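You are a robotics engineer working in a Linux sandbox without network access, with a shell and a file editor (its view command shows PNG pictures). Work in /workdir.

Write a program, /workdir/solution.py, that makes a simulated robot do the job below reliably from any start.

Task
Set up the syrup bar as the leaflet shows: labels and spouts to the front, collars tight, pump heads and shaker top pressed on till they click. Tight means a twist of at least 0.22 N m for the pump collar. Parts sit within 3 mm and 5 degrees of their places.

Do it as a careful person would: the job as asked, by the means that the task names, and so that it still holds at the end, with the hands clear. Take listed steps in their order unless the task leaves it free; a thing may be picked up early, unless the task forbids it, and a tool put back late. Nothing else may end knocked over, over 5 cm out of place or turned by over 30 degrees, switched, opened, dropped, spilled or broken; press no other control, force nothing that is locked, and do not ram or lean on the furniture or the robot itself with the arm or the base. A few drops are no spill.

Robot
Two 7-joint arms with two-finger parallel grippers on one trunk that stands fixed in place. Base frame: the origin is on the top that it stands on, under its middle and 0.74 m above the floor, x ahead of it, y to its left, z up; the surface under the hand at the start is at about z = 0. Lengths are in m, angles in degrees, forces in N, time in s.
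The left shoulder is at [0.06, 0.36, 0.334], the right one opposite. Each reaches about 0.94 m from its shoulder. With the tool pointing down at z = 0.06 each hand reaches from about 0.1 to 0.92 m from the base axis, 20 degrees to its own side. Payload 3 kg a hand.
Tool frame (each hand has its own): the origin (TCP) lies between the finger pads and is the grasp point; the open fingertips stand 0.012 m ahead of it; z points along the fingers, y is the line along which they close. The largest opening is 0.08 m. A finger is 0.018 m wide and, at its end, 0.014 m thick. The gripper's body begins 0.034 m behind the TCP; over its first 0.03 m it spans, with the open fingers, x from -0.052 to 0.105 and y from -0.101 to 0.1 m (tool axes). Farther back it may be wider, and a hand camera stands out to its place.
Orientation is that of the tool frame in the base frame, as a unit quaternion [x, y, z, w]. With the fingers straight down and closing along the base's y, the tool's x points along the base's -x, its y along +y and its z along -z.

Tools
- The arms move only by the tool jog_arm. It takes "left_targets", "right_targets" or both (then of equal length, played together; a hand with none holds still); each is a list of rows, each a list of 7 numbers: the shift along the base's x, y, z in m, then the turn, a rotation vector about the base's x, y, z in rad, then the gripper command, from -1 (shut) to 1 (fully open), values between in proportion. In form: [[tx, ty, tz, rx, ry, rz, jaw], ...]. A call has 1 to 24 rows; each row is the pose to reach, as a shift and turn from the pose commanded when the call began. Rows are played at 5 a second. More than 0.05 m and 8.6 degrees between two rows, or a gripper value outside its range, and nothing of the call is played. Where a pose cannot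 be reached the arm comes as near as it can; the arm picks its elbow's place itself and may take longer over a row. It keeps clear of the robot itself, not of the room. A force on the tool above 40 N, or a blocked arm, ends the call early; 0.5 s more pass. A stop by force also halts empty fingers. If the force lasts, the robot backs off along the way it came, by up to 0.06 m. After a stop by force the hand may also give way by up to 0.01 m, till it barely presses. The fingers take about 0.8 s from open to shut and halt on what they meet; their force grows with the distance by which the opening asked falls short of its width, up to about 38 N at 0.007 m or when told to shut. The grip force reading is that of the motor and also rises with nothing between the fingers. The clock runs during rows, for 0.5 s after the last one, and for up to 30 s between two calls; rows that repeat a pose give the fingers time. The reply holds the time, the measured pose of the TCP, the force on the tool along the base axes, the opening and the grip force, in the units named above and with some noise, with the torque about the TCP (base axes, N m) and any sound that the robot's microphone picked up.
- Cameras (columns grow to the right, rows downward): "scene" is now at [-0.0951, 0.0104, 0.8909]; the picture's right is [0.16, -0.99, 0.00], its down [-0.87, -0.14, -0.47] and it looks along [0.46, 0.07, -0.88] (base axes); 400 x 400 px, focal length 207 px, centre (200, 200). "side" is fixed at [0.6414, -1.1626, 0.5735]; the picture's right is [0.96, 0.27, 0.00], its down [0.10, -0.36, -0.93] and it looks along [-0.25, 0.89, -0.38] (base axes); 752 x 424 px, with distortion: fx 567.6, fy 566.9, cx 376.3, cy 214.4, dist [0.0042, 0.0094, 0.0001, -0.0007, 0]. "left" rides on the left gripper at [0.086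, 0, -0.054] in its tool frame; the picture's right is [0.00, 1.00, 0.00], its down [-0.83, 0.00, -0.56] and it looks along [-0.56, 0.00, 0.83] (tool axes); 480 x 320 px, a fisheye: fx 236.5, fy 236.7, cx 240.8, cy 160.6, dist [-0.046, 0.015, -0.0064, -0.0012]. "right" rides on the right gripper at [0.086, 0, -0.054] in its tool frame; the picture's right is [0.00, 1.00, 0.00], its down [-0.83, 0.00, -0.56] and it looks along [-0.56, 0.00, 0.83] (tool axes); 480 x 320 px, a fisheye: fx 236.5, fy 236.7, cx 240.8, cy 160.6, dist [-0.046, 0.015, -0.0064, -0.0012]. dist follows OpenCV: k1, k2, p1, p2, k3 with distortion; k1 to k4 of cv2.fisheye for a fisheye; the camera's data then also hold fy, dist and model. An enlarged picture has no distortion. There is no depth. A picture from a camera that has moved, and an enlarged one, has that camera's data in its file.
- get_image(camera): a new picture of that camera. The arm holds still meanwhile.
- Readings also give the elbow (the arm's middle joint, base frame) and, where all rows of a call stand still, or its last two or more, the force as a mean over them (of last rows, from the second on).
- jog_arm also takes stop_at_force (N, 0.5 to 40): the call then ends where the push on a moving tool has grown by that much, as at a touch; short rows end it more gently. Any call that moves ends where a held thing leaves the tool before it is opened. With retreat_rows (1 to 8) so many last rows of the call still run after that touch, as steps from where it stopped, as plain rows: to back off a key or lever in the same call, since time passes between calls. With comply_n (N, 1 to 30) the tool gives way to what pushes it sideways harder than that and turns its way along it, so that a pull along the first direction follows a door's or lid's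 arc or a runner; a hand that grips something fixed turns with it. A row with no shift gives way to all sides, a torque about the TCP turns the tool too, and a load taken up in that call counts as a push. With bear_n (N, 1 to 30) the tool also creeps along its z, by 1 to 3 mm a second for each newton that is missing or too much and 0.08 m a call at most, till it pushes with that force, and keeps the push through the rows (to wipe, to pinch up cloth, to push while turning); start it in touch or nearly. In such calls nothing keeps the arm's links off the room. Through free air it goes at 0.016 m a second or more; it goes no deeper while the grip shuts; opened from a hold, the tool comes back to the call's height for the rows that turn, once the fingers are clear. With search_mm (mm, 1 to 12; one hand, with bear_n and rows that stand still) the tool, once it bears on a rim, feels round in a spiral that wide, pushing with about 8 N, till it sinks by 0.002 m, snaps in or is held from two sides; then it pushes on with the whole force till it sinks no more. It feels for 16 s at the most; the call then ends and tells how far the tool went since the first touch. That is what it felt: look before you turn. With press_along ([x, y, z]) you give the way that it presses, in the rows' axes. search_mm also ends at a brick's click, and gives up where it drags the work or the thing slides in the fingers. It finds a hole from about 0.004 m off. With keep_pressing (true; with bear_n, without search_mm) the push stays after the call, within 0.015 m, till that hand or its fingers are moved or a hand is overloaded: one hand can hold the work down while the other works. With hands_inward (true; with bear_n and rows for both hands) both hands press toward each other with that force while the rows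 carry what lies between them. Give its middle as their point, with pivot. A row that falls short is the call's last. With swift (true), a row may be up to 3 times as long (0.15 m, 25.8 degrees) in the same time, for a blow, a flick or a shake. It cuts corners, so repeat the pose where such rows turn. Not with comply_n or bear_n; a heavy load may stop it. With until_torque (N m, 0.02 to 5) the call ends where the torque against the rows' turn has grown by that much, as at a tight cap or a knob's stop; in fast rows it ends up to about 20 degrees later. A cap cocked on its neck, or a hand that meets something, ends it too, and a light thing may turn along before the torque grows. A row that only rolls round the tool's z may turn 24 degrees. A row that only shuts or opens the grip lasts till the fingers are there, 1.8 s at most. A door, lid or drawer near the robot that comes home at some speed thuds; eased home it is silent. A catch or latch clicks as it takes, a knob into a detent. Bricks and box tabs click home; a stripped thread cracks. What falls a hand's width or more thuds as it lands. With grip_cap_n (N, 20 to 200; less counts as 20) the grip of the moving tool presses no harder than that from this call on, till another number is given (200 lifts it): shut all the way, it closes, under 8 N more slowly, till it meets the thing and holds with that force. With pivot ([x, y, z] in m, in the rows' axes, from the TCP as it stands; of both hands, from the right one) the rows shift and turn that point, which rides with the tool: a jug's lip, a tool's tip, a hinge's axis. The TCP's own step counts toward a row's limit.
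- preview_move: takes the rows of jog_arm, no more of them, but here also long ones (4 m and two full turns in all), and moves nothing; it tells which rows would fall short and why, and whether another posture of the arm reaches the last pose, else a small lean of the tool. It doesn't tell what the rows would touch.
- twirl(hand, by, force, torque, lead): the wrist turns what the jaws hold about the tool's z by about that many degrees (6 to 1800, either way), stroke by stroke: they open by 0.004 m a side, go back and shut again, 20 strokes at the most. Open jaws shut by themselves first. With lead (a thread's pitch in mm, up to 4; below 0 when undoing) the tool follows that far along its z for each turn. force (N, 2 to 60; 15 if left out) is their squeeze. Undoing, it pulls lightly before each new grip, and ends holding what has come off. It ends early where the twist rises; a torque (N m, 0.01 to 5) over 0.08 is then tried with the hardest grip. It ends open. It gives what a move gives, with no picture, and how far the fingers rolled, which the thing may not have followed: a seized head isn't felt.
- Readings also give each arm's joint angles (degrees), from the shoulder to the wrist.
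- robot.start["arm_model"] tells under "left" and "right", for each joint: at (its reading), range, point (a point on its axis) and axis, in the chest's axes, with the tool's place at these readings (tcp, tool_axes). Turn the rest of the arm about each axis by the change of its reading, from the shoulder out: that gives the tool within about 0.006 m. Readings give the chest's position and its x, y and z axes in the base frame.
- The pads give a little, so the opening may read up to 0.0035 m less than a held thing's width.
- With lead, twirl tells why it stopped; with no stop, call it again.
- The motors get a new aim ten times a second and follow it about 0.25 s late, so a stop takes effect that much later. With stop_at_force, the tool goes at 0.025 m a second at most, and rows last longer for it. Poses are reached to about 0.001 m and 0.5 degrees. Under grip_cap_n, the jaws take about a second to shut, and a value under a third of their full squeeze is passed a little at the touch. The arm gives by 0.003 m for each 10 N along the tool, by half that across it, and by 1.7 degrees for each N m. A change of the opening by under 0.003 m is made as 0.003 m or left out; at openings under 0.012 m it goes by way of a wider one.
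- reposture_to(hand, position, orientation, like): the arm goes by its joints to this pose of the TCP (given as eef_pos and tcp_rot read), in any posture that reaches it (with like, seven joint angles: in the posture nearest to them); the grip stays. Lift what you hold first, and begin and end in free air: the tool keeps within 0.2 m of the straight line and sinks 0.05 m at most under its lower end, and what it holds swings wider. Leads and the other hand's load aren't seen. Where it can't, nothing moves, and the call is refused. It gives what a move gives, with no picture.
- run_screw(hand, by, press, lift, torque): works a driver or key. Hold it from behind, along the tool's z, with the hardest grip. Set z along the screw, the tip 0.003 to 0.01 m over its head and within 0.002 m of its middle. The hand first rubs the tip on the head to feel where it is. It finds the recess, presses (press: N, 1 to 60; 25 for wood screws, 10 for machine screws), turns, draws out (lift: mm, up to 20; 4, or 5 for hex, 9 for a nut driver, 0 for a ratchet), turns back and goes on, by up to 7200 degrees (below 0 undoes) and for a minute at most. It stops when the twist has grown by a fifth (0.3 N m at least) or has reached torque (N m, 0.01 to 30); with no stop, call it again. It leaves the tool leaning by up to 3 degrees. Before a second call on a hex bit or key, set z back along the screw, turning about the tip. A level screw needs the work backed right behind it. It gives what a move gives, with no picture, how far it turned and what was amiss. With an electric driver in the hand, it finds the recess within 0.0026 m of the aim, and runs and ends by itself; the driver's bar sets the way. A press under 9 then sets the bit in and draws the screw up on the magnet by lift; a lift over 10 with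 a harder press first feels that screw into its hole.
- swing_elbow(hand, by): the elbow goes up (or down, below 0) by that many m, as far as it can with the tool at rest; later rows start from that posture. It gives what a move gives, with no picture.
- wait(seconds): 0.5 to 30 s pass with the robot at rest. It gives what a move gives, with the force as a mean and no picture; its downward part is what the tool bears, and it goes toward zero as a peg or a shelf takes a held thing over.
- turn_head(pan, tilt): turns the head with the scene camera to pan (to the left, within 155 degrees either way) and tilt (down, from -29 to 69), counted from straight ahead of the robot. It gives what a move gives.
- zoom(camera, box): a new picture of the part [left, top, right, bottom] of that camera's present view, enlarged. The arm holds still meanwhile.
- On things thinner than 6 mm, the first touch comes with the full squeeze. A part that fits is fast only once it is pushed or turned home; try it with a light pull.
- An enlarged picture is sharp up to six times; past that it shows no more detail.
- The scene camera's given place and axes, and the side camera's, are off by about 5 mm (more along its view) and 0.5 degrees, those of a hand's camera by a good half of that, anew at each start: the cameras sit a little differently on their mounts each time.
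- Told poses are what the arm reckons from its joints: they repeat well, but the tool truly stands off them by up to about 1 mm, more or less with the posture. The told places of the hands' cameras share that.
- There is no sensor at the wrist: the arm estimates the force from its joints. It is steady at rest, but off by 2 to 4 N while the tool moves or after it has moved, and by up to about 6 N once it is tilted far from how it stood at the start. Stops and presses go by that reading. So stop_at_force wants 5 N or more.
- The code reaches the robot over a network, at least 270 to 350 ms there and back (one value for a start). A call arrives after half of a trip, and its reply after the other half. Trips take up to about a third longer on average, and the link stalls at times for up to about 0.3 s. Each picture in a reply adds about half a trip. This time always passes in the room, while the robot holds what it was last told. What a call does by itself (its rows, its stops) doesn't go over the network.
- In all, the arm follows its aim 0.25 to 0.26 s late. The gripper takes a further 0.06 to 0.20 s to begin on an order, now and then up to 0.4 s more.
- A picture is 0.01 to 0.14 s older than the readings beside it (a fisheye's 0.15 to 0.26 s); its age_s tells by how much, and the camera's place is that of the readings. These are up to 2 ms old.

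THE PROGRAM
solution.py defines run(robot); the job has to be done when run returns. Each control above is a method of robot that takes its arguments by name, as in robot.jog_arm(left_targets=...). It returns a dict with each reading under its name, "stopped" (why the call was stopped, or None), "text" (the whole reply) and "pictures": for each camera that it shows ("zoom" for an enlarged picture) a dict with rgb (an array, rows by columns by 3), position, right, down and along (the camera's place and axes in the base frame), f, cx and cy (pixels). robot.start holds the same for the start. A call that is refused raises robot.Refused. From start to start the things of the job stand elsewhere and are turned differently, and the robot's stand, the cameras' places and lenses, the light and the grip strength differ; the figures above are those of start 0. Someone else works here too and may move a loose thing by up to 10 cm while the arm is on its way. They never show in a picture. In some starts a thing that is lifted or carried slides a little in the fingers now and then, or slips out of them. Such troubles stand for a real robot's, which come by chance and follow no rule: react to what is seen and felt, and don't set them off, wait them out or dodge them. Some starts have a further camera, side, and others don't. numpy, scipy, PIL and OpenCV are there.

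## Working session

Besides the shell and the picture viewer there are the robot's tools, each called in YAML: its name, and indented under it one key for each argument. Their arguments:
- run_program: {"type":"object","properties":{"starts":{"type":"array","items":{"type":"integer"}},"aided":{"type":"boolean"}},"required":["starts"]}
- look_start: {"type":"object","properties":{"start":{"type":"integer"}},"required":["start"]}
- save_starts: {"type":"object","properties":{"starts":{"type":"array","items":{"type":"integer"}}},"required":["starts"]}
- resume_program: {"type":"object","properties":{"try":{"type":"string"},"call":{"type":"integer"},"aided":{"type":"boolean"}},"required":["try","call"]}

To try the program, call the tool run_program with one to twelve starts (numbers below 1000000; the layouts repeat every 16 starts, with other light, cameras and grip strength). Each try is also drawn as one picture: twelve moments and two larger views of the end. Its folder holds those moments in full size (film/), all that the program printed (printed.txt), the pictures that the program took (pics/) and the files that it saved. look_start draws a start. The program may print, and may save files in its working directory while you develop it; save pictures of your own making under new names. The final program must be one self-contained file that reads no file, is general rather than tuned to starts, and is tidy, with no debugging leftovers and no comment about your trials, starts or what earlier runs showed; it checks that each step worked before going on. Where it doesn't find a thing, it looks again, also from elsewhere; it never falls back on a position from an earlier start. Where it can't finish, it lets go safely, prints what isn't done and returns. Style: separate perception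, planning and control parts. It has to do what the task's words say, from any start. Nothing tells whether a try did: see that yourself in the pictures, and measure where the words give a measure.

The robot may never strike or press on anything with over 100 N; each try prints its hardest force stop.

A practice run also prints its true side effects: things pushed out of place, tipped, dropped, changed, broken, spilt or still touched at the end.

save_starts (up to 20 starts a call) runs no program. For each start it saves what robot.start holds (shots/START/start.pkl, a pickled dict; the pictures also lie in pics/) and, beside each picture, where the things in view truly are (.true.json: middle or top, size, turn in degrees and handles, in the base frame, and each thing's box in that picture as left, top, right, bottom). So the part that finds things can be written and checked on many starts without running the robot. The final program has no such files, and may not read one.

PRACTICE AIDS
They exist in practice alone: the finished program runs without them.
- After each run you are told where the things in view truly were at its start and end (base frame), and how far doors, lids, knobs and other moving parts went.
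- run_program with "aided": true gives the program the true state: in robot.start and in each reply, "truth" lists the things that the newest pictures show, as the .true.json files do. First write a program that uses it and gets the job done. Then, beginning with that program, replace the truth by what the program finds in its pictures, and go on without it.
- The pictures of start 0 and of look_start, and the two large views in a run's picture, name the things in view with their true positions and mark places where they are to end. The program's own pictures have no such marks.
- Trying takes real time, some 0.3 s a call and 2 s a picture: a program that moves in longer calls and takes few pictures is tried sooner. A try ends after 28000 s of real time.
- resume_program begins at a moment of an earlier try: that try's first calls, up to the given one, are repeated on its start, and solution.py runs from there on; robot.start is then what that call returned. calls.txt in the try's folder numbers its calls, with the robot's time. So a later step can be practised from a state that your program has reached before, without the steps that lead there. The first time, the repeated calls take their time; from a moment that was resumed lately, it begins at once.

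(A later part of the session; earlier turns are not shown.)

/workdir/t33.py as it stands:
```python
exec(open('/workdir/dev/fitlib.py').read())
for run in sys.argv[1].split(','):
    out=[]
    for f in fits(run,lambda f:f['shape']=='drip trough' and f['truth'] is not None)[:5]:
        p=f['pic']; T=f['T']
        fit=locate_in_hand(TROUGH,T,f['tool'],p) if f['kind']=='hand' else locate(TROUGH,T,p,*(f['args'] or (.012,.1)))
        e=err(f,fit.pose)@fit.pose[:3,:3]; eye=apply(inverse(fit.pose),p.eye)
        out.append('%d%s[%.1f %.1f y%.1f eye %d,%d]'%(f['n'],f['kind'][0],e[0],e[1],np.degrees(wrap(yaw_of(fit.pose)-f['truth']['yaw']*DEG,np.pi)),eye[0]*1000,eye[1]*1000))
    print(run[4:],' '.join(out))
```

```bash
cd /workdir; cat dev/p3b_grasp.py dev/p4_move.py
```

```text
# ======================================================================================================
# Planning, part 2: the room, the places of the parts, and which hand takes what and how
# ======================================================================================================

STANDOFF = 0.07
SPINS = np.arange(0, 360, 30) * DEG
TILTS = tuple(np.radians([0, -15, 15, -30, 27, -45]))
PARKS = {hand: [np.array([swing, -10, 0, -50, 0, 60, 0]) * DEG for swing in swings]
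         for hand, swings in (("left", (-25, -30, 15)), ("right", (0, 35, -15)))}


@dataclass(eq=False)
class Thing:
    """`signs` tells for the faces of a flask seen so far how much each looks like its label; `carrier` is the thing
    that this one sits in or on."""
    shape: Shape
    pose: np.ndarray
    signs: dict = field(default_factory=dict)
    carrier: "Thing" = None
    put_by: bool = False
    placed: bool = False

    @property
    def bottom(self):
        """The lowest thing of the pile that this one is in."""
        return self.carrier.bottom if self.carrier else self


class Room:
    """The table's area between the walls, the things on it, those that are not where they were, and the height up
    to which unknown things may stand."""

    def __init__(self):
        self.area, self.things, self.lost, self.unknown_height = WHOLE_AREA.copy(), [], [], 0.0

    def bulk(self, without=()):
        return [solid for thing in self.things if thing not in without for solid in moved(thing.shape.bulk, thing.pose)]

    def blockers(self, without=()):
        return [solid for thing in self.things if thing not in without for solid in moved(thing.shape.opaque, thing.pose)]

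    def solids(self, without=()):
        far, left = self.area[:, 1]
        return [box((-1, 2), (-2, 2), (-1, self.unknown_height)), box((far, 2), (-2, 2), (-1, 3)),
                box((-1, 2), (left, 2), (-1, 3))] + self.bulk(without)

    def all(self, shape):
        return [thing for thing in self.things if thing.shape is shape]

    def has_room_for(self, shape, T):
        return ((apply(T, shape.points)[:, :2] < self.area[:, 1] - 0.005).all()
                and distances(self.bulk(), T[:3, 3] + 0.01 * UP).min() > min(shape.radius, 0.014))

    def pile(self, thing):
        """The thing with all that it carries."""
        return [thing] + [part for rider in self.things + self.lost if rider.carrier is thing for part in self.pile(rider)]

    def move(self, thing, T):
        change = T @ inverse(thing.pose)
        for part in self.pile(thing):
            part.pose = change @ part.pose

    def lose(self, thing):
        pile = self.pile(thing)
        self.lost += [part for part in pile if part in self.things]
        self.things = [part for part in self.things if part not in pile]

    def add(self, shape, T):
        """Enters a thing that has been found; a lost one comes back with what it carried."""
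        thing = next((thing for thing in self.lost if thing.shape is shape), None)
        if thing is None:
            thing = Thing(shape, T)
            self.things += [thing] + [Thing(PUMP, T @ upright(x, 0, RACKED_Z), carrier=thing) for x in RACK_HOLES if shape is RACK]
            return thing
        if shape is RACK and T[:3, 0] @ thing.pose[:3, 0] < 0:
            T = T @ upright(0, 0, 0, np.pi)
        self.move(thing, T)
        self.things += self.pile(thing)
        self.lost = [part for part in self.lost if part not in self.things]
        return thing


@dataclass(eq=False)
class Site:
    """The place of a part: `seat` in the frame of the part at the site `base`. It meets that part `entry` above its
    seat, a light push brings it down to `rest`, and both are measured with it held at each of the heights `looks`."""
    name: str
    shape: Shape
    base: "Site" = None
    seat: tuple = (0, 0, 0)
    entry: float = 0.0
    looks: tuple = ()
    rest: float = 0.0
    thing: Thing = None
    done: bool = False

    @property
    def stand(self):
        return self.base.stand if self.base else self.thing

    @property
    def pose(self):
        return upright(*apply(self.base.thing.pose, self.seat), yaw_of(self.stand.pose))

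    def take(self, thing, done):
        self.thing, self.done, thing.carrier, thing.placed = thing, done, self.base.thing, True

    @property
    def caught(self):
        """The height below which the part can't be standing on the rim, even if it has slid in the fingers."""
        return max(self.rest + 0.002, self.entry - 0.008)

    @property
    def targets(self):
        """The poses that are right for the part."""
        return turned_poses([self.pose]) if HOLDS[self.shape].round else [self.pose]


def leaflet_steps(stand):
    """The sites in the order of the leaflet."""
    base = Site("stand", STAND, thing=stand)
    trough = Site("drip trough", TROUGH, base, (TROUGH_X, TROUGH_Y, FLOOR_Z), 0.006, (0.035, 0.01))
    flasks = [Site(shape.name, shape, base, (x, POCKET_Y, FLOOR_Z), 0.028, (0.058, 0.033)) for shape, x in zip(FLASKS, POCKET_X)]
    pumps = [Site(f"pump of the {flask.name}", PUMP, flask, (0, 0, 0.019), 0.028, (0.145, 0.048)) for flask in flasks]
    collars = [Site(f"collar of the {pump.base.name}", COLLAR, pump, (0, 0, COLLAR_Z), 0.028, (0.088,), 0.0145) for pump in pumps]
    heads = [Site(f"head of the {pump.base.name}", HEAD, pump, (0, 0, 0.145), 0.011, (0.045,), 0.0075) for pump in pumps]
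    shaker = Site("sprinkle shaker", SHAKER, base, (RING_X, POCKET_Y, FLOOR_Z), 0.02, (0.05,))
    return [trough, *flasks, *pumps, *collars, *heads, shaker, Site("shaker top", TOP, shaker, (0, 0, 0.0575), 0.01, (0.05,), 0.004)]


@dataclass(eq=False)
class Hold:
    """How a shape is gripped. The fingertips reach down to `floor` in its frame, at the place `at`, where it is `width`
    wide; leaning fingers may stay `short` of that place. The hand may have any of the `headings` and `tilts` on it, and
    it is the same after any of the turns `spins`. It is clear of its old place after rising by `lift`, and may lean
    by `max_lean` on its way."""
    floor: float
    width: float
    opening: float
    headings: tuple = (0.0,)
    spins: tuple = tuple(SPINS)
    tilts: tuple = TILTS
    at: tuple = (0.0, 0.0)
    short: float = 0.0
    lift: float = 0.04
    max_lean: float = 50 * DEG

    @property
    def round(self):
        return len(self.spins) > 2

    def fits(self, width):
        """Whether jaws that are shut down to this width hold the thing."""
        return max(self.width / 2, self.width - 0.005) < width < self.width + 0.004

    def grips(self, tilt):
        """Poses of the tool in the thing's frame."""
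        height = self.floor + 0.012 * np.cos(tilt) + 0.009 * abs(np.sin(tilt))
        return [upright(*self.at, height, heading) @ tool_pose((-self.short * np.sign(tilt), 0, 0), 0, tilt) for heading in self.headings]


HOLDS = {
    TROUGH: Hold(0.008, 0.0015, 0.018, (0.0, np.pi), (0.0, np.pi), at=(0.0, -0.0192), lift=0.06),
    PUMP: Hold(0.1195, 0.012, 0.03, lift=0.14),
    COLLAR: Hold(0.003, 0.0368, 0.054, tilts=(0.0,)),
    HEAD: Hold(0.002, 0.028, 0.046, tuple(np.radians([90, -90, 70, 110, -70, -110, 55, 125, -55, -125])), (0.0,)),
    SHAKER: Hold(0.032, 0.044, 0.062, max_lean=12 * DEG),
    TOP: Hold(0.002, 0.0464, 0.064),
    **{flask: Hold(0.116, 0.028, 0.05, tuple(SPINS), (0.0,), lift=0.06, max_lean=10 * DEG) for flask in FLASKS}}

# Holds for things that stand close to the robot's body or to other things. All but the trough's serve only to put them by.
MAKESHIFTS = {
    TROUGH: [replace(HOLDS[TROUGH], at=(x, -0.0192)) for x in (-0.05, 0.05)],
    COLLAR: [replace(HOLDS[COLLAR], tilts=TILTS[1:]), replace(HOLDS[COLLAR], floor=0.0015, tilts=TILTS[4:], short=0.01)],
    HEAD: [Hold(0.004, 0.069, 0.08, (0.0, np.pi), (0.0,), at=(0.0, -0.0205)),
           Hold(0.006, 0.008, 0.03, HOLDS[HEAD].headings[:2], (0.0,), at=(0.0, -0.049))],
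    TOP: [replace(HOLDS[TOP], tilts=TILTS[4:], short=0.008)]}


@dataclass
class Load:
    """A thing in a hand, with its pose `held` in the tool's frame. After so many `tries` at a site it is put by."""
    thing: Thing
    hold: Hold
    held: np.ndarray
    tries: int = 2

    @property
    def grip(self):
        return inverse(self.held)

    def balls(self):
        """Balls on the tool that cover the thing."""
        rows = []
        for solid in moved(self.thing.shape.bulk, self.held):
            half = np.add(solid.half, (solid.radius, solid.radius, 0))
            axis = half.argmax()
            radius = max(0.008, solid.radius if solid.radius and axis == 2 else np.linalg.norm(np.delete(half, axis)))
            end = max(0.0, half[axis] - 0.6 * radius)
            rows += [(8, *apply(solid.frame, along * np.eye(3)[axis]), radius) for along in np.linspace(-end, end, int(1.5 * end / radius) + 2)]
        return np.array(rows)


def turned_poses(poses):
    return [T @ upright(0, 0, 0, spin) for T in poses for spin in SPINS]


def view_pose(point, heading, tilt, distance):
    """The tool pose from which the hand camera looks straight at the point."""
    tool = tool_pose((0, 0, 0), heading, tilt)
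    return shifted(tool, point - apply(tool @ CAMERA_ON_TOOL, distance * UP))


@dataclass
class Reach:
    """A hand goes along `path` from `posture`, while the other arm rests at `park`, within `space`."""
    cost: float
    hand: str
    path: list
    posture: np.ndarray
    park: np.ndarray
    space: Space


class Planner:
    """Chooses hands, grips and postures. `body` tells how the arms stand now; reaches like the `failed` ones are shunned."""

    def __init__(self, body, room):
        self.body, self.room, self.failed = body, room, []

    def space(self, hand, other_posture, without=(), **load):
        arms = self.body.arms
        return Space(arms[hand], self.room.solids(without), arms[OTHER[hand]], other_posture, **load)

    def reaches(self, hand, paths, opening=0.08, without=(), near=None):
        """The ways of going along any of the paths, the best first."""
        near = self.body.posture(hand) if near is None else near
        crowded = apart(paths[0][0], self.body.arms[OTHER[hand]].base) < 0.35
        found = []
        for rank, park in enumerate(PARKS[OTHER[hand]][:3 if crowded else 1]):
            space = self.space(hand, park, without, opening=opening)
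            for path in paths:
                handicap = 0.5 * (rank > 0) + 3 * sum(old.hand == hand and np.abs(old.path[0] - path[0]).max() < 0.1 for old in self.failed)
                found += [Reach(cost + handicap, hand, path, q, park, space) for cost, q in space.best_postures(path, near)[:2]]
            if any(reach.cost < 2.2 for reach in found):
                break
        return sorted(found, key=lambda reach: reach.cost)

    def change_cost(self, hand):
        """What it costs to use this hand if the other one has to be parked first."""
        return 0.8 * (not any(self.body.is_at(OTHER[hand], park) for park in PARKS[OTHER[hand]]))

    def views(self, point, headings, distance, hands=HANDS, without=(), tilts=TILTS[:5]):
        """Reaches from which a hand camera has a free view of the point, the best first."""
        found, blockers = [], self.room.blockers(without)
        for tilt in tilts:
            if any(reach.cost < 1.5 + 3 * abs(tilt) for reach in found):
                continue
            tools = [view_pose(point, heading, tilt, distance) for heading in headings]
            paths = [[T] for T in tools if not hidden(point[None], (T @ CAMERA_ON_TOOL)[:3, 3], blockers)[0]]
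            for hand in hands if paths else ():
                for reach in self.reaches(hand, paths):
                    shadow = arm_shadow(self.body.arms[hand], reach.posture, 5) + arm_shadow(self.body.arms[OTHER[hand]], reach.park)
                    if not hidden(point[None], (reach.path[0] @ CAMERA_ON_TOOL)[:3, 3], shadow)[0]:
                        found.append(replace(reach, cost=reach.cost + 3 * abs(tilt) + self.change_cost(hand)))
        return sorted(found, key=lambda reach: reach.cost)

    def pickings(self, hand, load):
        grasps = [load.thing.pose @ upright(0, 0, 0, spin) @ load.grip for spin in load.hold.spins]
        return self.reaches(hand, [[backed(T, STANDOFF), T, raised(T, load.hold.lift)] for T in grasps], load.hold.opening)

    def placings(self, hand, load, targets, height, near=None):
        grasps = [target @ load.grip for target in targets]
        without = [load.thing] + (self.room.all(PUMP) if load.thing.shape is COLLAR else [])
        return self.reaches(hand, [[raised(T, height), T, backed(T, STANDOFF)] for T in grasps], load.hold.opening, without, near)

    def carrying(self, hand, other_posture, load):
        return self.space(hand, other_posture, [load.thing], opening=load.hold.width, load=load.balls(), max_lean=load.hold.max_lean)

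    def connects(self, load, picking, placing):
        lifted = self.body.arms[picking.hand].follow(picking.posture[None], picking.path)[0][-1, 0]
        return self.carrying(picking.hand, placing.park, load).way(lifted, placing.posture) is not None

    def choices(self, thing, holds):
        """(handicap, hand, load) for each way of holding the thing, the most natural first."""
        found = []
        for hold in holds:
            for tilt in hold.tilts:
                for rank, grip in enumerate(hold.grips(tilt)):
                    awkwardness = 4 * abs(tilt) + 0.2 * (rank // 2) * (thing.shape is HEAD) + 1.5 * (hold.at != holds[0].at or hold.short > 0)
                    found += [(awkwardness + self.change_cost(hand), hand, Load(thing, hold, inverse(grip))) for hand in HANDS]
        return sorted(found, key=lambda choice: choice[0])

    def transfer(self, thing, holds, targets, height, limit=np.inf):
        """The best (load, pickings) that cost less than `limit` for taking the thing to one of the target poses, or None."""
        best = None
        for handicap, hand, load in self.choices(thing, holds):
            picks = self.pickings(hand, load) if handicap + 1 < limit else []
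            if picks and handicap + picks[0].cost < limit:
                for place in self.placings(hand, load, targets, height, picks[0].posture)[:3]:
                    cost = handicap + picks[0].cost + place.cost
                    if cost < limit and self.connects(load, picks[0], place):
                        best, limit = (load, picks), cost
        return best

    def within_reach(self, thing, holds):
        return any(self.pickings(hand, load) for _, hand, load in self.choices(thing, holds))

    def free_spots(self, thing):
        """Upright poses where the thing can be put by, the roomiest first: on the bare table between the arms, or
        for a pump in its rack."""
        if thing.shape is PUMP:
            holes = [rack.pose @ upright(x, 0, RACKED_Z) for rack in self.room.all(RACK) for x in RACK_HOLES]
            return [T for T in holes if all(apart(T, pump.pose) > 0.02 for pump in self.room.all(PUMP) if pump is not thing)]
        points = lattice(np.arange(0.18, 0.56, 0.02), np.arange(-0.34, 0.35, 0.02), [0.01])
        points = points[points[:, 1] < self.room.area[1, 1] - 0.16]
        bases = [cylinder(0.2, (0, 0.3), *arm.base[:2, 3]) for arm in self.body.arms.values()]
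        room = distances(self.room.bulk([thing]) + bases, points).min(1) - thing.shape.radius
        merit = np.minimum(room, 0.07) - 0.06 * np.linalg.norm(points[:, :2] - (0.3, 0), axis=1)
        spots = []
        for k in np.argsort(-merit):
            if room[k] > 0.02 and all(np.linalg.norm(points[k, :2] - spot[:2, 3]) > 0.07 for spot in spots):
                spots.append(upright(*points[k, :2]))
        return spots


# ======================================================================================================
# Control, part 1: moves and pictures
# ======================================================================================================

GIVE = 0.0006


class Refusal(Trouble):
    """The robot would not make a move, and stands as it stood."""


class Body:
    """The arms and grippers, with their latest readings, the poses and openings last asked of them, and what was heard."""

    def __init__(self, robot):
        self.robot, self.readings = robot, robot.start
        self.arms = {hand: Arm(hand, robot.start["arm_model"][hand]) for hand in HANDS}
        self.jaws = {hand: 0.08 for hand in HANDS}
        self.aims = {hand: self.tool(hand) for hand in HANDS}
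        self.sounds = []

    def call(self, name, **arguments):
        try:
            reply = getattr(self.robot, name)(**arguments)
        except self.robot.Refused as refusal:
            raise Refusal(f"{name} was refused: {refusal}") from None
        if "left_eef_pos" in reply:
            self.readings = reply
        self.sounds += [line for line in reply["text"].splitlines() if line.startswith("heard")]
        return reply

    def tool(self, hand):
        return pose(self.readings[hand + "_eef_pos"], Rotation.from_quat(self.readings[hand + "_tcp_rot"]).as_matrix())

    def posture(self, hand):
        return self.arms[hand].from_readings(self.readings[hand + "_joint angles"])

    def is_at(self, hand, posture):
        return (np.abs(self.posture(hand) - posture).max() < 15 * DEG
                and np.abs(self.tool(hand) - self.arms[hand].tool(posture)).max() < 0.02)

    def width(self, hand):
        return self.readings[hand + "_width"]

    def jog(self, hand, steps, **options):
        """Plays rows of shifts and turns, with the jaws as they were last told."""
        rows = [[*map(float, step), self.jaws[hand] / 0.04 - 1] for step in steps]
        reply = self.call("jog_arm", **{hand + "_targets": rows}, **options)
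        aim, last = self.aims[hand], np.array(rows[-1])
        aim = pose(aim[:3, 3] + last[:3], Rotation.from_rotvec(last[3:6]).as_matrix() @ aim[:3, :3])
        strayed = reply["stopped"] or "bear_n" in options or np.linalg.norm(aim[:3, 3] - self.tool(hand)[:3, 3]) > 0.003
        self.aims[hand] = self.tool(hand) if strayed else aim
        return reply

    def move(self, hand, T, stride=0.02, **options):
        """Goes straight to T in rows no longer than `stride`. Returns whether it got there unhindered."""
        aim = self.aims[hand]
        change = np.r_[T[:3, 3] - aim[:3, 3], rotation_between(aim, T)]
        count = min(24, int(max(np.linalg.norm(change[:3]) / stride, np.linalg.norm(change[3:]) / (7.7 * DEG))) + 1)
        reply = self.jog(hand, np.arange(1, count + 1)[:, None] / count * change, **options)
        return not reply["stopped"] and np.linalg.norm(T[:3, 3] - self.tool(hand)[:3, 3]) < 0.008

    def glide(self, hand, T, stride=0.02, **options):
        """Goes straight to T through what ought to be free air."""
        if not self.move(hand, T, stride, **options):
            raise Trouble("the hand did not get through")

    def settle(self, hand, T, tolerance=0.0004, angle=0.5 * DEG):
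        """Corrects what is left between the tool and T. The joints stick a little, so it goes by halves."""
        for _ in range(5):
            here = self.tool(hand)
            error = np.r_[T[:3, 3] - here[:3, 3], rotation_between(here, T)]
            if np.linalg.norm(error[:3] * [1, 1, 0.4]) < tolerance and np.linalg.norm(error[3:]) < angle:
                return
            self.jog(hand, [0.6 * error])

    def push_down(self, hand, travel, force):
        """Goes down slowly by `travel` and by what the arm then gives, or till it presses with the force."""
        self.move(hand, raised(self.aims[hand], -travel - 0.003 - GIVE * force), 0.002, stop_at_force=force)

    def feel_for_hole(self, hand, force=12):
        self.jog(hand, np.zeros((3, 6)), bear_n=force, search_mm=4, press_along=[0, 0, -1])
        self.jog(hand, [[0, 0, GIVE * force / 2, 0, 0, 0]])

    def twirl(self, hand, **arguments):
        reply = self.call("twirl", hand=hand, **arguments)
        self.aims[hand], self.jaws[hand] = self.tool(hand), self.width(hand)
        return reply

    def heard(self, *sounds):
        return any(sound in line for line in self.sounds for sound in sounds)

    def grip(self, hand, opening):
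        self.jaws[hand] = opening
        self.jog(hand, np.zeros((1, 6)))

    def reposture(self, hand, q):
        """Moves the joints straight to the posture. Returns whether the robot made that move."""
        arm, T = self.arms[hand], self.arms[hand].tool(q)
        for _ in range(3):
            with suppress(Refusal):
                reply = self.call("reposture_to", hand=hand, position=T[:3, 3].tolist(), like=arm.to_readings(q).tolist(),
                                  orientation=Rotation.from_matrix(T[:3, :3]).as_quat().tolist())
                self.aims[hand] = self.tool(hand) if reply["stopped"] else T
                if reply["stopped"]:
                    raise Trouble(f"the arm stopped on its way: {reply['stopped']}")
                return True
        return False

    def hand_shadow(self, hand):
        """Solids that stand for a hand's palm and fingers in the view of its own camera."""
        solids, inner = [box(span(0, 0.02), span(0, 0.1), (-0.1, -0.034))], self.width(hand) / 2
        for side in (-1, 1):
            solids += [box(span(0, 0.0095), sorted((side * inner, side * (inner + 0.016))), (-0.009, 0.012)),
                       box(span(0, 0.0115), sorted((side * (inner + 0.002), side * (inner + 0.027))), (-0.04, -0.009))]
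        return moved(solids, self.tool(hand))

    def shadow(self, camera):
        """Solids that stand for the parts of the robot that may be in a camera's view."""
        arms = [solid for hand in HANDS for solid in arm_shadow(self.arms[hand], self.posture(hand), 5 if hand == camera else 8)]
        return HEAD_POST[:2] + arms + (self.hand_shadow(camera) if camera in HANDS else [])


class Cameras:
    """Takes pictures, with what is known of the cameras' mounts and of what stands in their view."""

    def __init__(self, body, room):
        self.body, self.room = body, room
        self.mounts = {camera: np.eye(4) for camera in (*HANDS, "scene")}
        self.lenses = {camera: Picture(body.readings["pictures"][camera], camera) for camera in self.mounts}

    def picture(self, data, camera, without=()):
        return Picture(data, camera, self.mounts[camera], self.body.shadow(camera) + self.room.blockers(without))

    def zoom(self, camera, low, high):
        return self.body.call("zoom", camera=camera, box=[int(v) for v in (*low, *high)])["pictures"]["zoom"]

    def overview(self):
        """The whole table in one picture, put together from enlarged tiles of the scene camera's view."""
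        lens = self.lenses["scene"]
        side, middle = int(min(0.47 * lens.focal[0], lens.size[0] / 4)), lens.size // 2
        tiles = [[self.zoom("scene", middle + side * np.array([i, j]), middle + side * np.array([i + 1, j + 1]))
                  for i in range(-2, 2)] for j in (-1, 0)]
        rgb = np.vstack([np.hstack([tile["rgb"] for tile in row]) for row in tiles])
        return self.picture({**tiles[0][0], "rgb": rgb}, "scene")

    def closeup(self, hand, points, margin, without=()):
        """An enlarged picture from a hand's camera that shows the points and a margin round them."""
        lens = self.lenses[hand]
        lens.pose = self.body.tool(hand) @ CAMERA_ON_TOOL @ self.mounts[hand]
        uv = lens.project(points)
        pixels = margin * lens.focal[0] / np.linalg.norm(points - lens.eye, axis=1, keepdims=True)
        low, high = (np.clip(corner, (70, 5), lens.size - (70, 5)) for corner in ((uv - pixels).min(0), (uv + pixels).max(0)))
        spare = np.maximum(60 - (high - low), 0) / 2
        return self.picture(self.zoom(hand, np.maximum(low - spare, 0), np.minimum(high + spare, lens.size)), hand, without)
```

```bash
cd /workdir; cat dev/p5_scout.py
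```

```text
# ======================================================================================================
# Control, part 2: getting about, and looking for things
# ======================================================================================================

INVENTORY = {STAND: 1, RACK: 1, **{flask: 1 for flask in FLASKS}, SHAKER: 1, TROUGH: 1, COLLAR: 4, HEAD: 4, TOP: 1}
SURE, DOUBTFUL, PRINTED = 0.75, 0.42, 0.22


class NoWay(Trouble):
    """The arm can't be brought to where it is wanted."""


class Missing(Trouble):
    def __init__(self, thing):
        super().__init__(f"the {thing.shape.name} is not where it was")
        self.thing = thing


class Mover:
    """Takes the hands about the room, with what they carry."""

    def __init__(self, body, planner):
        self.body, self.planner = body, planner
        self.loads = {hand: None for hand in HANDS}

    def space(self, hand):
        other = self.body.posture(OTHER[hand])
        if self.loads[hand]:
            return self.planner.carrying(hand, other, self.loads[hand])
        return self.planner.space(hand, other, opening=self.body.width(hand))

    def steer(self, hand, goal):
        """Takes the tool by rows along the line that a move of the joints to the goal would give it."""
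        start = self.body.posture(hand)
        steps = np.linspace(0, 1, int(np.abs(goal - start).max() / (20 * DEG)) + 2)[:, None]
        poses = self.body.arms[hand].tool(start + steps * (goal - start))
        return self.space(hand).allows(start, poses) and all(self.body.move(hand, T) for T in poses[1:])

    def travel(self, hand, goal):
        """Returns whether the tool got to where the posture has it."""
        for _ in range(4):
            way = [] if self.body.is_at(hand, goal) else self.space(hand).way(self.body.posture(hand), goal)
            if way is None:
                return False
            refused = next((q for q in way if not self.body.reposture(hand, q)), None)
            if refused is None:
                return True
            if not self.steer(hand, refused):
                return False
            if refused is way[-1]:
                return True
        return False

    def park(self, hand):
        if not any(self.travel(hand, posture) for posture in PARKS[hand]):
            raise Trouble(f"there is no way to park the {hand} arm")

    def park_both(self):
        for hand in sorted(HANDS, key=lambda hand: self.body.tool(hand)[2, 3]):
            self.park(hand)

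    def go(self, reaches):
        """Goes to the start of the first of these reaches that there is a way to, and returns it."""
        for reach in reaches[:8]:
            hand = reach.hand
            self.planner.failed.append(reach)
            if self.travel(OTHER[hand], reach.park) and self.travel(hand, reach.posture):
                if self.body.is_at(hand, reach.posture) or reach.space.allows(self.body.posture(hand), reach.path):
                    return self.planner.failed.pop()
        raise NoWay("there is no way to get there")


class Scout:
    """Finds the things, and keeps their poses in the room up to date."""

    def __init__(self, body, room, planner, mover):
        self.body, self.room, self.planner, self.mover = body, room, planner, mover
        self.cameras = Cameras(body, room)
        self.doubts, self.vacant = [], []
        self.ground = lattice(np.arange(0.04, 0.72, 0.03), np.arange(-0.8, 0.82, 0.03), [0.01])
        self.unseen = np.ones(len(self.ground), bool)
        extent = body.arms["left"].balls(np.array([body.posture("left"), PARKS["left"][0]]), ARM_BALLS)[..., 1] + ARM_BALLS[:, 4]
        room.area[1, 1] = extent.max() + 0.03

    def explore(self):
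        """Learns the room and the cameras' mounts, and finds all parts. Returns the stand."""
        body, room = self.body, self.room
        room.unknown_height = 0.27
        self.mover.park_both()
        stand = self.find_stand()
        room.unknown_height = 0.17
        for hand in HANDS:
            self.calibrate_hand(hand, stand)
        self.mover.park_both()
        picture = self.cameras.overview()
        picture.blockers = body.shadow("scene")
        seen = locate(STAND, stand.pose, picture, 0.025, 1 * DEG, UNCALIBRATED)
        self.cameras.mounts["scene"] = calibrate(STAND, [picture], [seen.pose], known=stand.pose)[1]
        room.things = [stand]
        self.find_furniture(picture)
        picture.blockers += room.blockers()
        self.take_stock(picture, room.area)
        self.search(INVENTORY)
        room.unknown_height = 0.0
        return stand

    def find_furniture(self, picture):
        self.room.area = table_edges(picture, table_colour(picture, np.array([[0.1, 0.5], [-0.45, 0.4]])))
        self.room.things.append(Thing(LEAFLET, spot_leaflet(picture, self.room.area).pose))

    def find_stand(self):
        for pan, tilt in ((0, 62), (15, 56), (-15, 56)):
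            self.body.call("turn_head", pan=pan, tilt=tilt)
            picture, self.room.things = self.cameras.overview(), []
            self.find_furniture(picture)
            for score, T in spot(STAND, picture, self.room.area, 1, self.room.bulk(), UNCALIBRATED):
                if score > DOUBTFUL:
                    return self.room.add(STAND, upright(*T[:2, 3], 0, yaw_of(T)))
        raise Trouble("the stand is not to be seen")

    def calibrate_hand(self, hand, stand):
        """Learns a hand camera's mount from two opposite views of the stand, between which only the wrist turns."""
        above, axis = stand.pose[:3, 3] + 0.2 * UP, yaw_of(stand.pose)
        paths = [[tool_pose(above, first + way * angle) for angle in (0, np.pi / 2, np.pi)]
                 for first in axis + np.radians([0, 180, 20, 160, 200, 340]) for way in (1, -1)]
        path = self.mover.go(self.planner.reaches(hand, paths)).path
        pictures, fits = [], []
        for turns in ([], path[1:]):
            for T in turns:
                self.body.glide(hand, T)
            pictures.append(self.cameras.closeup(hand, apply(self.body.tool(hand), [[-0.06, 0, 0.18]]), 0.125, [stand]))
            guesses = [stand.pose] if fits or hand != HANDS[0] else [stand.pose, stand.pose @ upright(0, 0, 0, np.pi)]
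            fits.append(max((locate(STAND, T, pictures[-1], 0.024, 1.5 * DEG, UNCALIBRATED) for T in guesses), key=lambda fit: fit.support))
            stand.pose = upright(*fits[-1].pose[:2, 3], 0, yaw_of(fits[-1].pose))
        stand.pose, self.cameras.mounts[hand] = calibrate(STAND, pictures, [fit.pose for fit in fits])

    def lacking(self, shape):
        return INVENTORY[shape] - len(self.room.all(shape))

    def misses(self, shape, T):
        """How often a close look has failed to show such a thing at this place."""
        return sum(shape is other and apart(T, place) < 0.01 for other, place in self.vacant)

    def is_ruled_out(self, shape, T, picture):
        """A sighting from afar does not count where a close look has shown that no such thing is there."""
        return picture.camera == "scene" and self.misses(shape, T) > 0

    def take_stock(self, picture, area):
        """Adds the things that are still lacking and that the picture shows within the area."""
        for shape in filter(self.lacking, INVENTORY):
            for score, T in spot(shape, picture, area, self.lacking(shape), self.room.bulk())[:self.lacking(shape) + 1]:
                if not self.room.has_room_for(shape, T) or self.is_ruled_out(shape, T, picture):
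                    continue
                if score > SURE and self.lacking(shape):
                    self.room.add(shape, upright(*T[:2, 3], 0, yaw_of(T))).signs = label_signs(T, picture) if shape in FLASKS else {}
                    picture.blockers += moved(shape.opaque, T)
                elif score > DOUBTFUL and picture.camera == "scene":
                    self.doubts.append((score, shape, T))
        inside = ((self.ground[:, :2] > area[:, 0]) & (self.ground[:, :2] < area[:, 1])).all(1)
        self.unseen &= ~(inside & picture.shows(picture.project(self.ground), 20) & ~hidden(self.ground, picture.eye, picture.blockers, -0.012))

    def lookout(self):
        """The next point worth a close look: a doubtful sighting, else the middle of the largest patch not yet seen."""
        self.doubts = sorted((doubt for doubt in self.doubts if self.lacking(doubt[1])), key=lambda doubt: doubt[0])
        if self.doubts:
            return self.doubts.pop()[2][:3, 3] + 0.02 * UP
        left = self.room.area[1, 1]
        bases = [cylinder(0.1, (0, 0.3), *arm.base[:2, 3]) for arm in self.body.arms.values()] + HEAD_POST[:1]
        points = self.ground[self.unseen & (np.abs(self.ground[:, 1] - left + 0.65) < 0.6) & (distances(self.room.bulk() + bases, self.ground).min(1) > 0.015)]
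        if not len(points):
            return None
        worth = np.exp(-(np.linalg.norm(points[:, :2] - (0.25, left - 0.65), axis=1) / 0.45) ** 2)
        return points[((np.linalg.norm(points[:, None] - points, axis=-1) < 0.09) @ worth).argmax()]

    def search(self, shapes, looks=18):
        """Looks about with the hand cameras till none of these shapes is lacking, or nothing is left to look at."""
        for _ in range(looks):
            point = self.lookout() if any(map(self.lacking, shapes)) else None
            if point is None:
                return
            self.unseen &= np.linalg.norm(self.ground - point, axis=1) > 0.035
            with suppress(NoWay):
                self.look_round(self.mover.go(self.planner.views(point, SPINS, 0.3)).hand, point)

    def find(self, shape):
        """Looks for a lacking thing: first round the place where it was lost, then all over the table."""
        room = self.room
        solids = shape.bulk + [solid for thing in room.lost for solid in moved(thing.shape.bulk, thing.pose)]
        room.unknown_height = max(solid.frame[2, 3] + solid.half[2] for solid in solids) + 0.01
        for thing in room.lost:
            self.doubts.append((1.0, thing.shape, thing.pose))
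            self.unseen |= np.linalg.norm(self.ground[:, :2] - thing.pose[:2, 3], axis=1) < 0.13
        try:
            self.search([shape], 2)
            for _ in range(2):
                if self.lacking(shape):
                    self.mover.park_both()
                    self.take_stock(self.cameras.overview(), room.area)
                    self.search([shape], 10)
                    self.unseen |= bool(self.lacking(shape))
        finally:
            room.unknown_height = 0.0
        if self.lacking(shape):
            raise Trouble(f"a {shape.name} is not to be found")

    def look_round(self, hand, point, reach=0.12):
        area = np.column_stack([point[:2] - reach, np.minimum(point[:2] + reach, self.room.area[:, 1])])
        self.take_stock(self.cameras.closeup(hand, point[None], reach + 0.02), area)

    def looks_of(self, thing):
        """The shape that a thing shows: a pump's collar counts as a part of it."""
        return COLLARED_PUMP if thing.shape is PUMP and len(self.room.pile(thing)) > 1 else thing.shape

    def measure(self, thing, picture, radius, swing):
        """Updates the thing's pose from the picture. One that was found again where it seemed missing may show less clearly."""
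        fit = locate(self.looks_of(thing), thing.pose, picture, radius, swing)
        least = (0.28 if thing.shape is SHAKER else 0.4) * max(0.6, 0.8 ** self.misses(thing.shape, thing.pose))
        if fit.support < least or len(fit.sure) < 40:
            self.vacant.append((thing.shape, thing.pose))
            raise Missing(thing)
        measured = upright(*fit.pose[:2, 3], thing.pose[2, 3], yaw_of(fit.pose))
        if thing.shape is TROUGH and abs(picture.pose[:3, 0] @ thing.pose[:3, 0]) < 0.7:
            measured = measured @ upright((inverse(measured) @ thing.pose)[0, 3], 0)
        self.room.move(thing, measured)
        if thing.shape in FLASKS:
            for quarter, sign in label_signs(measured, picture).items():
                thing.signs[quarter] = max(sign, thing.signs.get(quarter, 0))

    def inspect(self, hand, thing, radius=0.012, swing=6 * DEG):
        """Measures a thing in a close-up of its own."""
        points = apply(thing.pose, thing.shape.points)
        self.measure(thing, self.cameras.closeup(hand, points, radius + 0.004, [thing]), radius, swing)

    def inspect_load(self, hand, site=None):
        """Measures how the hand holds its part, and in the same picture where the base of its site stands."""
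        tool, load = self.body.tool(hand), self.mover.loads[hand]
        thing = load.thing
        points, shown = apply(tool @ load.held, thing.shape.points), [thing]
        if site:
            base = site.base.thing
            there = apply(base.pose, base.shape.points)
            points = np.vstack([points, there[np.linalg.norm(there - site.pose[:3, 3], axis=1) < (0.06 if base.shape is PUMP else 0.16)]])
            shown += self.room.pile(base) if base.shape is PUMP else [base]
        picture = self.cameras.closeup(hand, points, 0.008, shown)
        fit = locate_in_hand(thing.shape, tool @ load.held, tool, picture)
        if fit.support < 0.25:
            raise Trouble(f"the {thing.shape.name} is not seen in the hand")
        thing.pose, load.held = fit.pose, inverse(tool) @ fit.pose
        if site:
            picture.blockers += moved(thing.shape.bulk + thing.shape.opaque, thing.pose)
            self.measure(base, picture, 0.005, 1 * DEG if base.shape is STAND else 4 * DEG)

    def look_past_load(self, hand, base):
        """Shifts the hand, where that is needed for its camera to see the base past the part that it holds."""
        tool, load = self.body.aims[hand], self.mover.loads[hand]
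        side, space, lens = tool[:3, 1], self.mover.space(hand), self.cameras.lenses[hand]
        riding = self.body.hand_shadow(hand) + moved(load.thing.shape.opaque, tool @ load.held)
        shifts = [0 * side, 0.018 * side, -0.018 * side] + [distance * np.cross(side, UP) for distance in (0.02, 0.04, 0.06)]
        counts = np.zeros(len(shifts))
        for k, shift in enumerate(shifts):
            if k == 0 or space.allows(self.body.posture(hand), [shifted(tool, shift / 2), shifted(tool, shift)]):
                lens.pose = shifted(tool, shift) @ CAMERA_ON_TOOL
                lens.blockers = moved(riding, pose(shift)) + self.room.blockers([load.thing] + self.room.pile(base))
                counts[k] = len(Outline(self.looks_of(base), base.pose, lens).points)
        choice = np.argmax(counts >= 0.75 * counts.max())
        if choice:
            self.body.glide(hand, shifted(tool, shifts[choice]))

    def look_at(self, thing, hands=HANDS):
        """Measures a thing from a view of its own: the trough from its side, where both its ends show."""
        headings = yaw_of(thing.pose) + np.radians([90, -90, 70, 110, -70, -110]) if thing.shape is TROUGH else SPINS
        point = apply(thing.pose, thing.shape.lid * UP)
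        self.inspect(self.mover.go(self.planner.views(point, headings, 0.24, hands, [thing])).hand, thing)

    def read_label(self, flask, by_sight=False):
        """Looks at a flask till the face with its label is known, and makes that face its front. Unless the label has to
        be known `by_sight`, three blank faces tell where it is."""
        for _ in range(4):
            unseen = [quarter for quarter in range(4) if quarter not in flask.signs]
            printed = [quarter for quarter, sign in flask.signs.items() if sign > PRINTED]
            if printed or len(unseen) == 1 and not by_sight:
                front = max(printed, key=flask.signs.get) if printed else unseen[0]
                flask.pose = flask.pose @ upright(0, 0, 0, front * np.pi / 2)
                flask.signs = {(quarter - front) % 4: sign for quarter, sign in flask.signs.items()}
                return
            if not unseen:
                flask.signs = {}
                continue
            toward = [yaw_of(flask.pose) + (quarter + 1) * np.pi / 2 for quarter in unseen]
            point, views = flask.pose[:3, 3] + 0.06 * UP, []
            for wanted in (2, 1):
                headings = [h for h in yaw_of(flask.pose) + np.arange(8) * np.pi / 4 if (np.cos(h - np.array(toward)) > 0.5).sum() >= wanted]
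                views += [replace(view, cost=view.cost - 2 * wanted) for view in self.planner.views(point, headings, 0.25, HANDS, [flask], (10 * DEG, 0.0, 25 * DEG))]
            self.inspect(self.mover.go(sorted(views, key=lambda view: view.cost)).hand, flask)
        raise Trouble(f"the label of the {flask.shape.name} is not to be seen")
```

```bash
cd /workdir; cat dev/ov.py; cat dev/t33.py; cat dev/fitlib.py | head -60; cat dev/lg; cat dev/devtail.py
```

```text
# ov.py RUN:n[:kind] ... overlays of logged fits (green = fit, red = before)
exec(open('/workdir/dev/fitlib.py').read())
ims=[]
for a in sys.argv[1:]:
    run,n,*k=a.split(':')
    f=fits(run,lambda f:f['n']==int(n) and (not k or f['kind']==k[0]))[0]; p=f['pic']; S=f['S']
    if f.get('looks'): S=COLLARED_PUMP
    uv=Outline(S,f['fit'],p,True).uv; lo,hi=uv.min(0),uv.max(0); c=(lo+hi)/2; r=max((hi-lo).max()*.62,60); k=250/r
    M=np.array([[k,0,250-k*c[0]],[0,k,250-k*c[1]]]); im=cv2.warpAffine(bright(p.rgb),M,(500,500),flags=cv2.INTER_CUBIC)
    for T,col in ((f['T'],(255,0,0)),(f['fit'],(0,255,0))):
        for u in Outline(S,T,p).uv: cv2.circle(im,tuple(((u*k+M[:,2])*4).astype(int)),3,col,-1,shift=2)
    ims.append(label(im,a[4:]+' %.2f'%f['support']))
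save('a.png',grid(ims,3))
exec(open('/workdir/dev/offjob.py').read())
sys.path.insert(0,'/workdir/dev'); from lib import *
_src=open('/workdir/dev/off.py').read(); exec(_src[_src.index('def overlay'):])
CEN = {'stand': (0, 0, .022), 'drip trough': (0, 0, .01), 'pump': (0, 0, .078), 'pump collar': (0, 0, .0085), 'pump head': (0, -.0205, .0105), 'sprinkle shaker': (0, 0, .034), 'shaker top': (0, 0, .008)}
def fits(run, pick=lambda f: True):
    F=[f for f in pickle.load(open(f'/workdir/runs/{run}/fits.pkl','rb')) if pick(f)]
    meta=pickle.load(open(f'/workdir/runs/{run}/pics.pkl','rb'))
    files=[f for f in sorted(glob.glob(f'/workdir/runs/{run}/pics/*zoom.png'),key=lambda f:int(f.split('/')[-1].split('_')[0])) if not f.split('/')[-1].startswith('000_')][-len(meta):]
    byn={m['n']:f for m,f in zip(meta,files)}
    for f in F:
        p=Picture(load_pic(byn[f['n']]),f['camera'],blockers=[Solid(*b) for b in f['blockers']]); p.pose=f['eye']; f['pic']=p; f['S']=_SHAPES[f['shape']]; f['run']=run
    return F
def err(f,T):
    t=f['truth']
    return (apply(T,CEN.get(f['shape'],(0,0,.0675)))-t['centre'])*1000 if t else np.full(3,np.nan)
#!/bin/bash
# compact log view: lg RUN [from] [to]   (call numbers); env W width, T=1 keeps torques, R=1 keeps repostures
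awk -v a=${2:-0} -v b=${3:-99999} '{ if (match($0,/^ *#[0-9]+/)) { s=substr($0,RSTART,RLENGTH); gsub(/[ #]/,"",s); n=s+0 } if (n>=a && n<=b) print }' /workdir/runs/$1/log.txt | grep -v "zoom {" | ( [ -n "$R" ] && cat || grep -vE "reposture_to.*dq [0-9]+ $" ) | sed -E "s/reposture_to  /rep /; s/jog_arm /jog /; $( [ -z "$Q" ] && echo 's/ q \[[^]]*\]//;' ) $( [ -z "$T" ] && echo 's/ T \[[^]]*\]//;' ) s/'//g; s/, / /g; s/\[ +/[/g; s/ +/ /g; s/stop_at_force: /F/; s/the force on the tool changed by as much as was asked; the commanded pose now lies on the rows line as far along as the tool got/FORCE/; s/ \((left|right) hand\)//; s/ press_along: \[0 0 -1\]//; s/ t [0-9.]+ p/ p/" | cut -c1-${W:-230}


# ---- development logger ----
import time as _time, pickle as _pickle, traceback as _tb
_LOG = open('log.txt', 'w'); _T0 = _time.time(); _PICS = []; _FITS = []
np.set_printoptions(precision=2, suppress=True, linewidth=250)
def log(*a): _LOG.write(" ".join(map(str, a)) + "\n"); _LOG.flush()
class _Spy:
    def __init__(s, robot): s.robot = robot; s.start = robot.start; s.Refused = robot.Refused; s.n = 0; s.last = robot.start; s.truth = []; s.known = {}
    def __getattr__(s, name):
        def call(**k):
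            s.n += 1
            kk = {a: (round(b, 3) if isinstance(b, float) else b) for a, b in k.items() if a not in ('left_targets', 'right_targets', 'position', 'orientation', 'like', 'hand')}
            try: r = getattr(s.robot, name)(**k)
            except s.robot.Refused as e:
                log(f'#{s.n}', name, kk, 'REFUSED', e, k.get('hand'), np.round(k.get('position', 0), 3).tolist(), np.round(k.get('like', 0), 1).tolist()); s.n -= 1; raise
            if 'truth' in r:
                s.truth = r['truth']
                for t in s.truth:
                    old = s.known.setdefault(t['name'], [])
                    if not any(np.linalg.norm(np.subtract(t['centre'], c)) < .008 for c in old):
                        if s.n > 30 and (t['foot_top_z'][0] < .012 or t['tilt'] > 15): log(f'   #{s.n} TRUTH new place', t['name'], t['centre'], t['yaw'], t['tilt'])
                        old.append(t['centre'])
            if name in ('zoom', 'get_image'):
                pic = list(r['pictures'].values())[0]
                _PICS.append(dict(n=s.n, camera=k['camera'], kind=name, position=pic['position'], cx=pic['cx'], truth=r.get('truth'),
                                  **{a: s.last[a] for a in ('left_eef_pos', 'left_tcp_rot', 'right_eef_pos', 'right_tcp_rot', 'left_width', 'right_width')}))
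                log(f'#{s.n}', name, kk); return r
            if 'left_eef_pos' in r: s.last = r
            h = s.h = 'left' if 'left_targets' in k or k.get('hand') == 'left' else 'right' if name != 'wait' else getattr(s, '__dict__').get('h', 'left')
            extra = [l for l in r['text'].split('\n') if not l.startswith(('left_', 'right_', 'chest', 'head pan', 'time_s', 'left joints', 'right joints', 'stops so far'))]
            rows = k.get(h + '_targets')
            log(f'#{s.n}', name, kk or '', h[0], (f'd={(np.array(rows[-1][:3]) * 1000).round(1)}{f" r{np.degrees(np.linalg.norm(rows[-1][3:6])):.1f}" if np.linalg.norm(rows[-1][3:6]) > .01 else ""} j={rows[-1][6]:.2f} n={len(rows)}' if rows else ''), 't', r.get('time_s'), 'p', r.get(h + '_eef_pos'), 'F', r.get(h + '_ft_force'), 'T', r.get(h + '_ft_torque'),
                'w', r.get(h + '_width'), r.get(h + '_grip_force'), f"q {r.get(h + '_joint angles')} dq {np.abs(np.array(r.get(h + '_joint angles')) - k['like']).max():.0f}" if name == 'reposture_to' else '', ' | '.join(extra))
            return r
        return call
def truth_of(shape, T, within=.03):
    n = 'syrup stand' if shape is STAND else shape.name.replace(' flask', ' syrup flask')
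    c = {STAND: (0, 0, .022), TROUGH: (0, 0, .01), PUMP: (0, 0, .078), COLLAR: (0, 0, .0085), HEAD: (0, -.0205, .0105), SHAKER: (0, 0, .034), TOP: (0, 0, .008)}.get(shape, (0, 0, .0675))
    P = apply(T, c); L = [t for t in SPY.truth if t['name'] == n]
    t = min(L, key=lambda t: np.linalg.norm(P - t['centre'])) if L else None
    return (t, P) if t and np.linalg.norm(P - t['centre']) < within else (None, P)
def truth_error(shape, T):
    t, P = truth_of(shape, T)
    return f"ERR {((P - t['centre']) * 1000).round(1)} yaw {np.degrees(wrap(yaw_of(T) - t['yaw'] * DEG, shape.symmetry or 1e-6)):.1f} tilt {np.degrees(lean_of(T)):.1f}/{t['tilt']}" if t else ''
def _record(kind, shape, T, picture, fit, **more):
    _FITS.append(dict(kind=kind, n=SPY.n, shape=shape.name, T=T, camera=picture.camera, eye=picture.pose, blockers=[(b.frame, b.half, b.radius) for b in picture.blockers],
                      fit=fit.pose, support=fit.support, truth=truth_of(shape, T)[0], **more))
_in_hand, _locate, _calibrate, _measure, _fill = locate_in_hand, locate, calibrate, Scout.measure, Job.fill
def locate_in_hand(shape, T, tool, picture, *a):
    fit = _in_hand(shape, T, tool, picture, *a); change = inverse(tool) @ fit.pose @ inverse(T) @ tool
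    _record('hand', shape, T, picture, fit, tool=tool)
    log(f'   #{SPY.n} in hand', round(fit.support, 2), len(fit.sure), (change[:3, 3] * 1000).round(1), np.degrees(Rotation.from_matrix(change[:3, :3]).as_rotvec()).round(1), truth_error(shape, fit.pose), '| before', truth_error(shape, T))
    return fit
def locate(shape, T, picture, *a):
    global _LAST
    _LAST = _locate(shape, T, picture, *a); return _LAST
def calibrate(shape, pictures, *a, **k):
    fit, mount = _calibrate(shape, pictures, *a, **k)
    log('   calibrated', pictures[0].camera, truth_error(shape, fit)); return fit, mount
def _logged_measure(self, thing, picture, *a, **k):
    T = thing.pose
    try: return _measure(self, thing, picture, *a, **k)
    finally:
        fit = _LAST; _record('rest', thing.shape, T, picture, fit, args=a, looks=self.looks_of(thing) is not thing.shape, placed=thing.placed)
        log(f'   #{SPY.n} measure', thing.shape.name, round(fit.support, 2), len(fit.sure), 'moved', ((fit.pose[:3, 3] - T[:3, 3]) * 1000).round(1), round(np.degrees(wrap(yaw_of(fit.pose) - yaw_of(T))), 1), truth_error(thing.shape, fit.pose))
def _logged_fill(self, site, *a):
    log('==', site.name); checkpoint(self)
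    if site is self.sites[0]: show_room(self.room)
    r = _fill(self, site, *a)
    log('   done', site.name, [(t['name'][:11], t['centre'], t['yaw'], t['tilt']) for t in SPY.truth if np.linalg.norm(t['centre'][:2] - site.pose[:2, 3]) < .03 and 'stand' not in t['name']]); return r
_print = print
def print(*a, **k):
    log('!!', *a)
    if str(a[0])[:4] in ('Stop', 'Not ', 'The ') or 'Error' in str(a[0]): _print(*a, **k)
_add = Room.add
def _logged_add(self, shape, T):
    log(f'   #{SPY.n} found', shape.name, (T[:3, 3] * 1000).round(), truth_error(shape, T)); return _add(self, shape, T)
Scout.measure, Job.fill, Room.add = _logged_measure, _logged_fill, _logged_add
def show_room(room):
    log('area', room.area.tolist())
    for t in room.things: log('  ', t.shape.name, t.pose[:3, 3] * 1000, round(np.degrees(yaw_of(t.pose))), {k: round(float(v), 2) for k, v in t.signs.items()} or '', truth_error(t.shape, t.pose))
_run = run if 'run' in globals() else None
def run(robot):
    global SPY, _START
    SPY = _Spy(robot); _START = dict(robot.start)
    try: (globals().get('experiment') or _run)(SPY)
    except Exception:
        log(_tb.format_exc()); print(_tb.format_exc()[-200:])
    finally:
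        log('REAL', round(_time.time() - _T0), 'cpu', round(_time.process_time())); _pickle.dump(_PICS, open('pics.pkl', 'wb')); _pickle.dump(_FITS, open('fits.pkl', 'wb'))
_SHAPES = {s.name: s for s in [STAND, TROUGH, HEAD, TOP, RACK, LEAFLET, PUMP, COLLAR, SHAKER] + FLASKS}
def checkpoint(job, tag=''):
    th = job.room.things + job.room.lost; ix = lambda t: None if t is None else th.index(t)
    d = dict(things=[{**vars(t), 'shape': t.shape.name, 'carrier': ix(t.carrier)} for t in th], lost=len(job.room.lost), area=job.room.area, sites=[ix(s.thing) for s in job.sites], done=[s.done for s in job.sites], mounts=job.scout.cameras.mounts,
             jaws=job.body.jaws, aims=job.body.aims, loads={h: l and (ix(l.thing), vars(l.hold), l.held) for h, l in job.mover.loads.items()}, unseen=job.scout.unseen, start=_START, last={k: v for k, v in job.body.readings.items() if k != 'pictures'})
    _pickle.dump(d, open(f'cp_{SPY.n}.pkl', 'wb')); log('CHECKPOINT', SPY.n, tag, 'cpu', round(_time.process_time()), 'real', round(_time.time() - _T0))
def restore(robot, path):
    global _START
    d = _pickle.load(open(path, 'rb')); robot.start = _START = d['start']; robot.n = int(path.split('_')[-1][:-4]); robot.last = d['last']
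    job = Job(robot); job.body.readings = d['last']; job.body.jaws = d['jaws']; job.body.aims = d['aims']; job.room.area = d['area']; job.scout.cameras.mounts = d['mounts']; job.scout.unseen = d['unseen']
    for t in d['things']:
        job.room.things.append(Thing(_SHAPES[t['shape']], t['pose'])); vars(job.room.things[-1]).update({k: v for k, v in t.items() if k != 'shape'})
    th = job.room.things; job.sites = leaflet_steps(job.room.all(STAND)[0])
    for t in th: t.carrier = None if t.carrier is None else th[t.carrier]
    k = len(th) - d['lost']; job.room.things, job.room.lost = th[:k], th[k:]
    for s, i, k in zip(job.sites, d['sites'], d['done']): s.thing, s.done = None if i is None else th[i], k
    job.mover.loads.update({h: l and Load(th[l[0]], Hold(**l[1]), l[2]) for h, l in d['loads'].items()})
    return jobcat: dev/t33.py: No such file or directory
```

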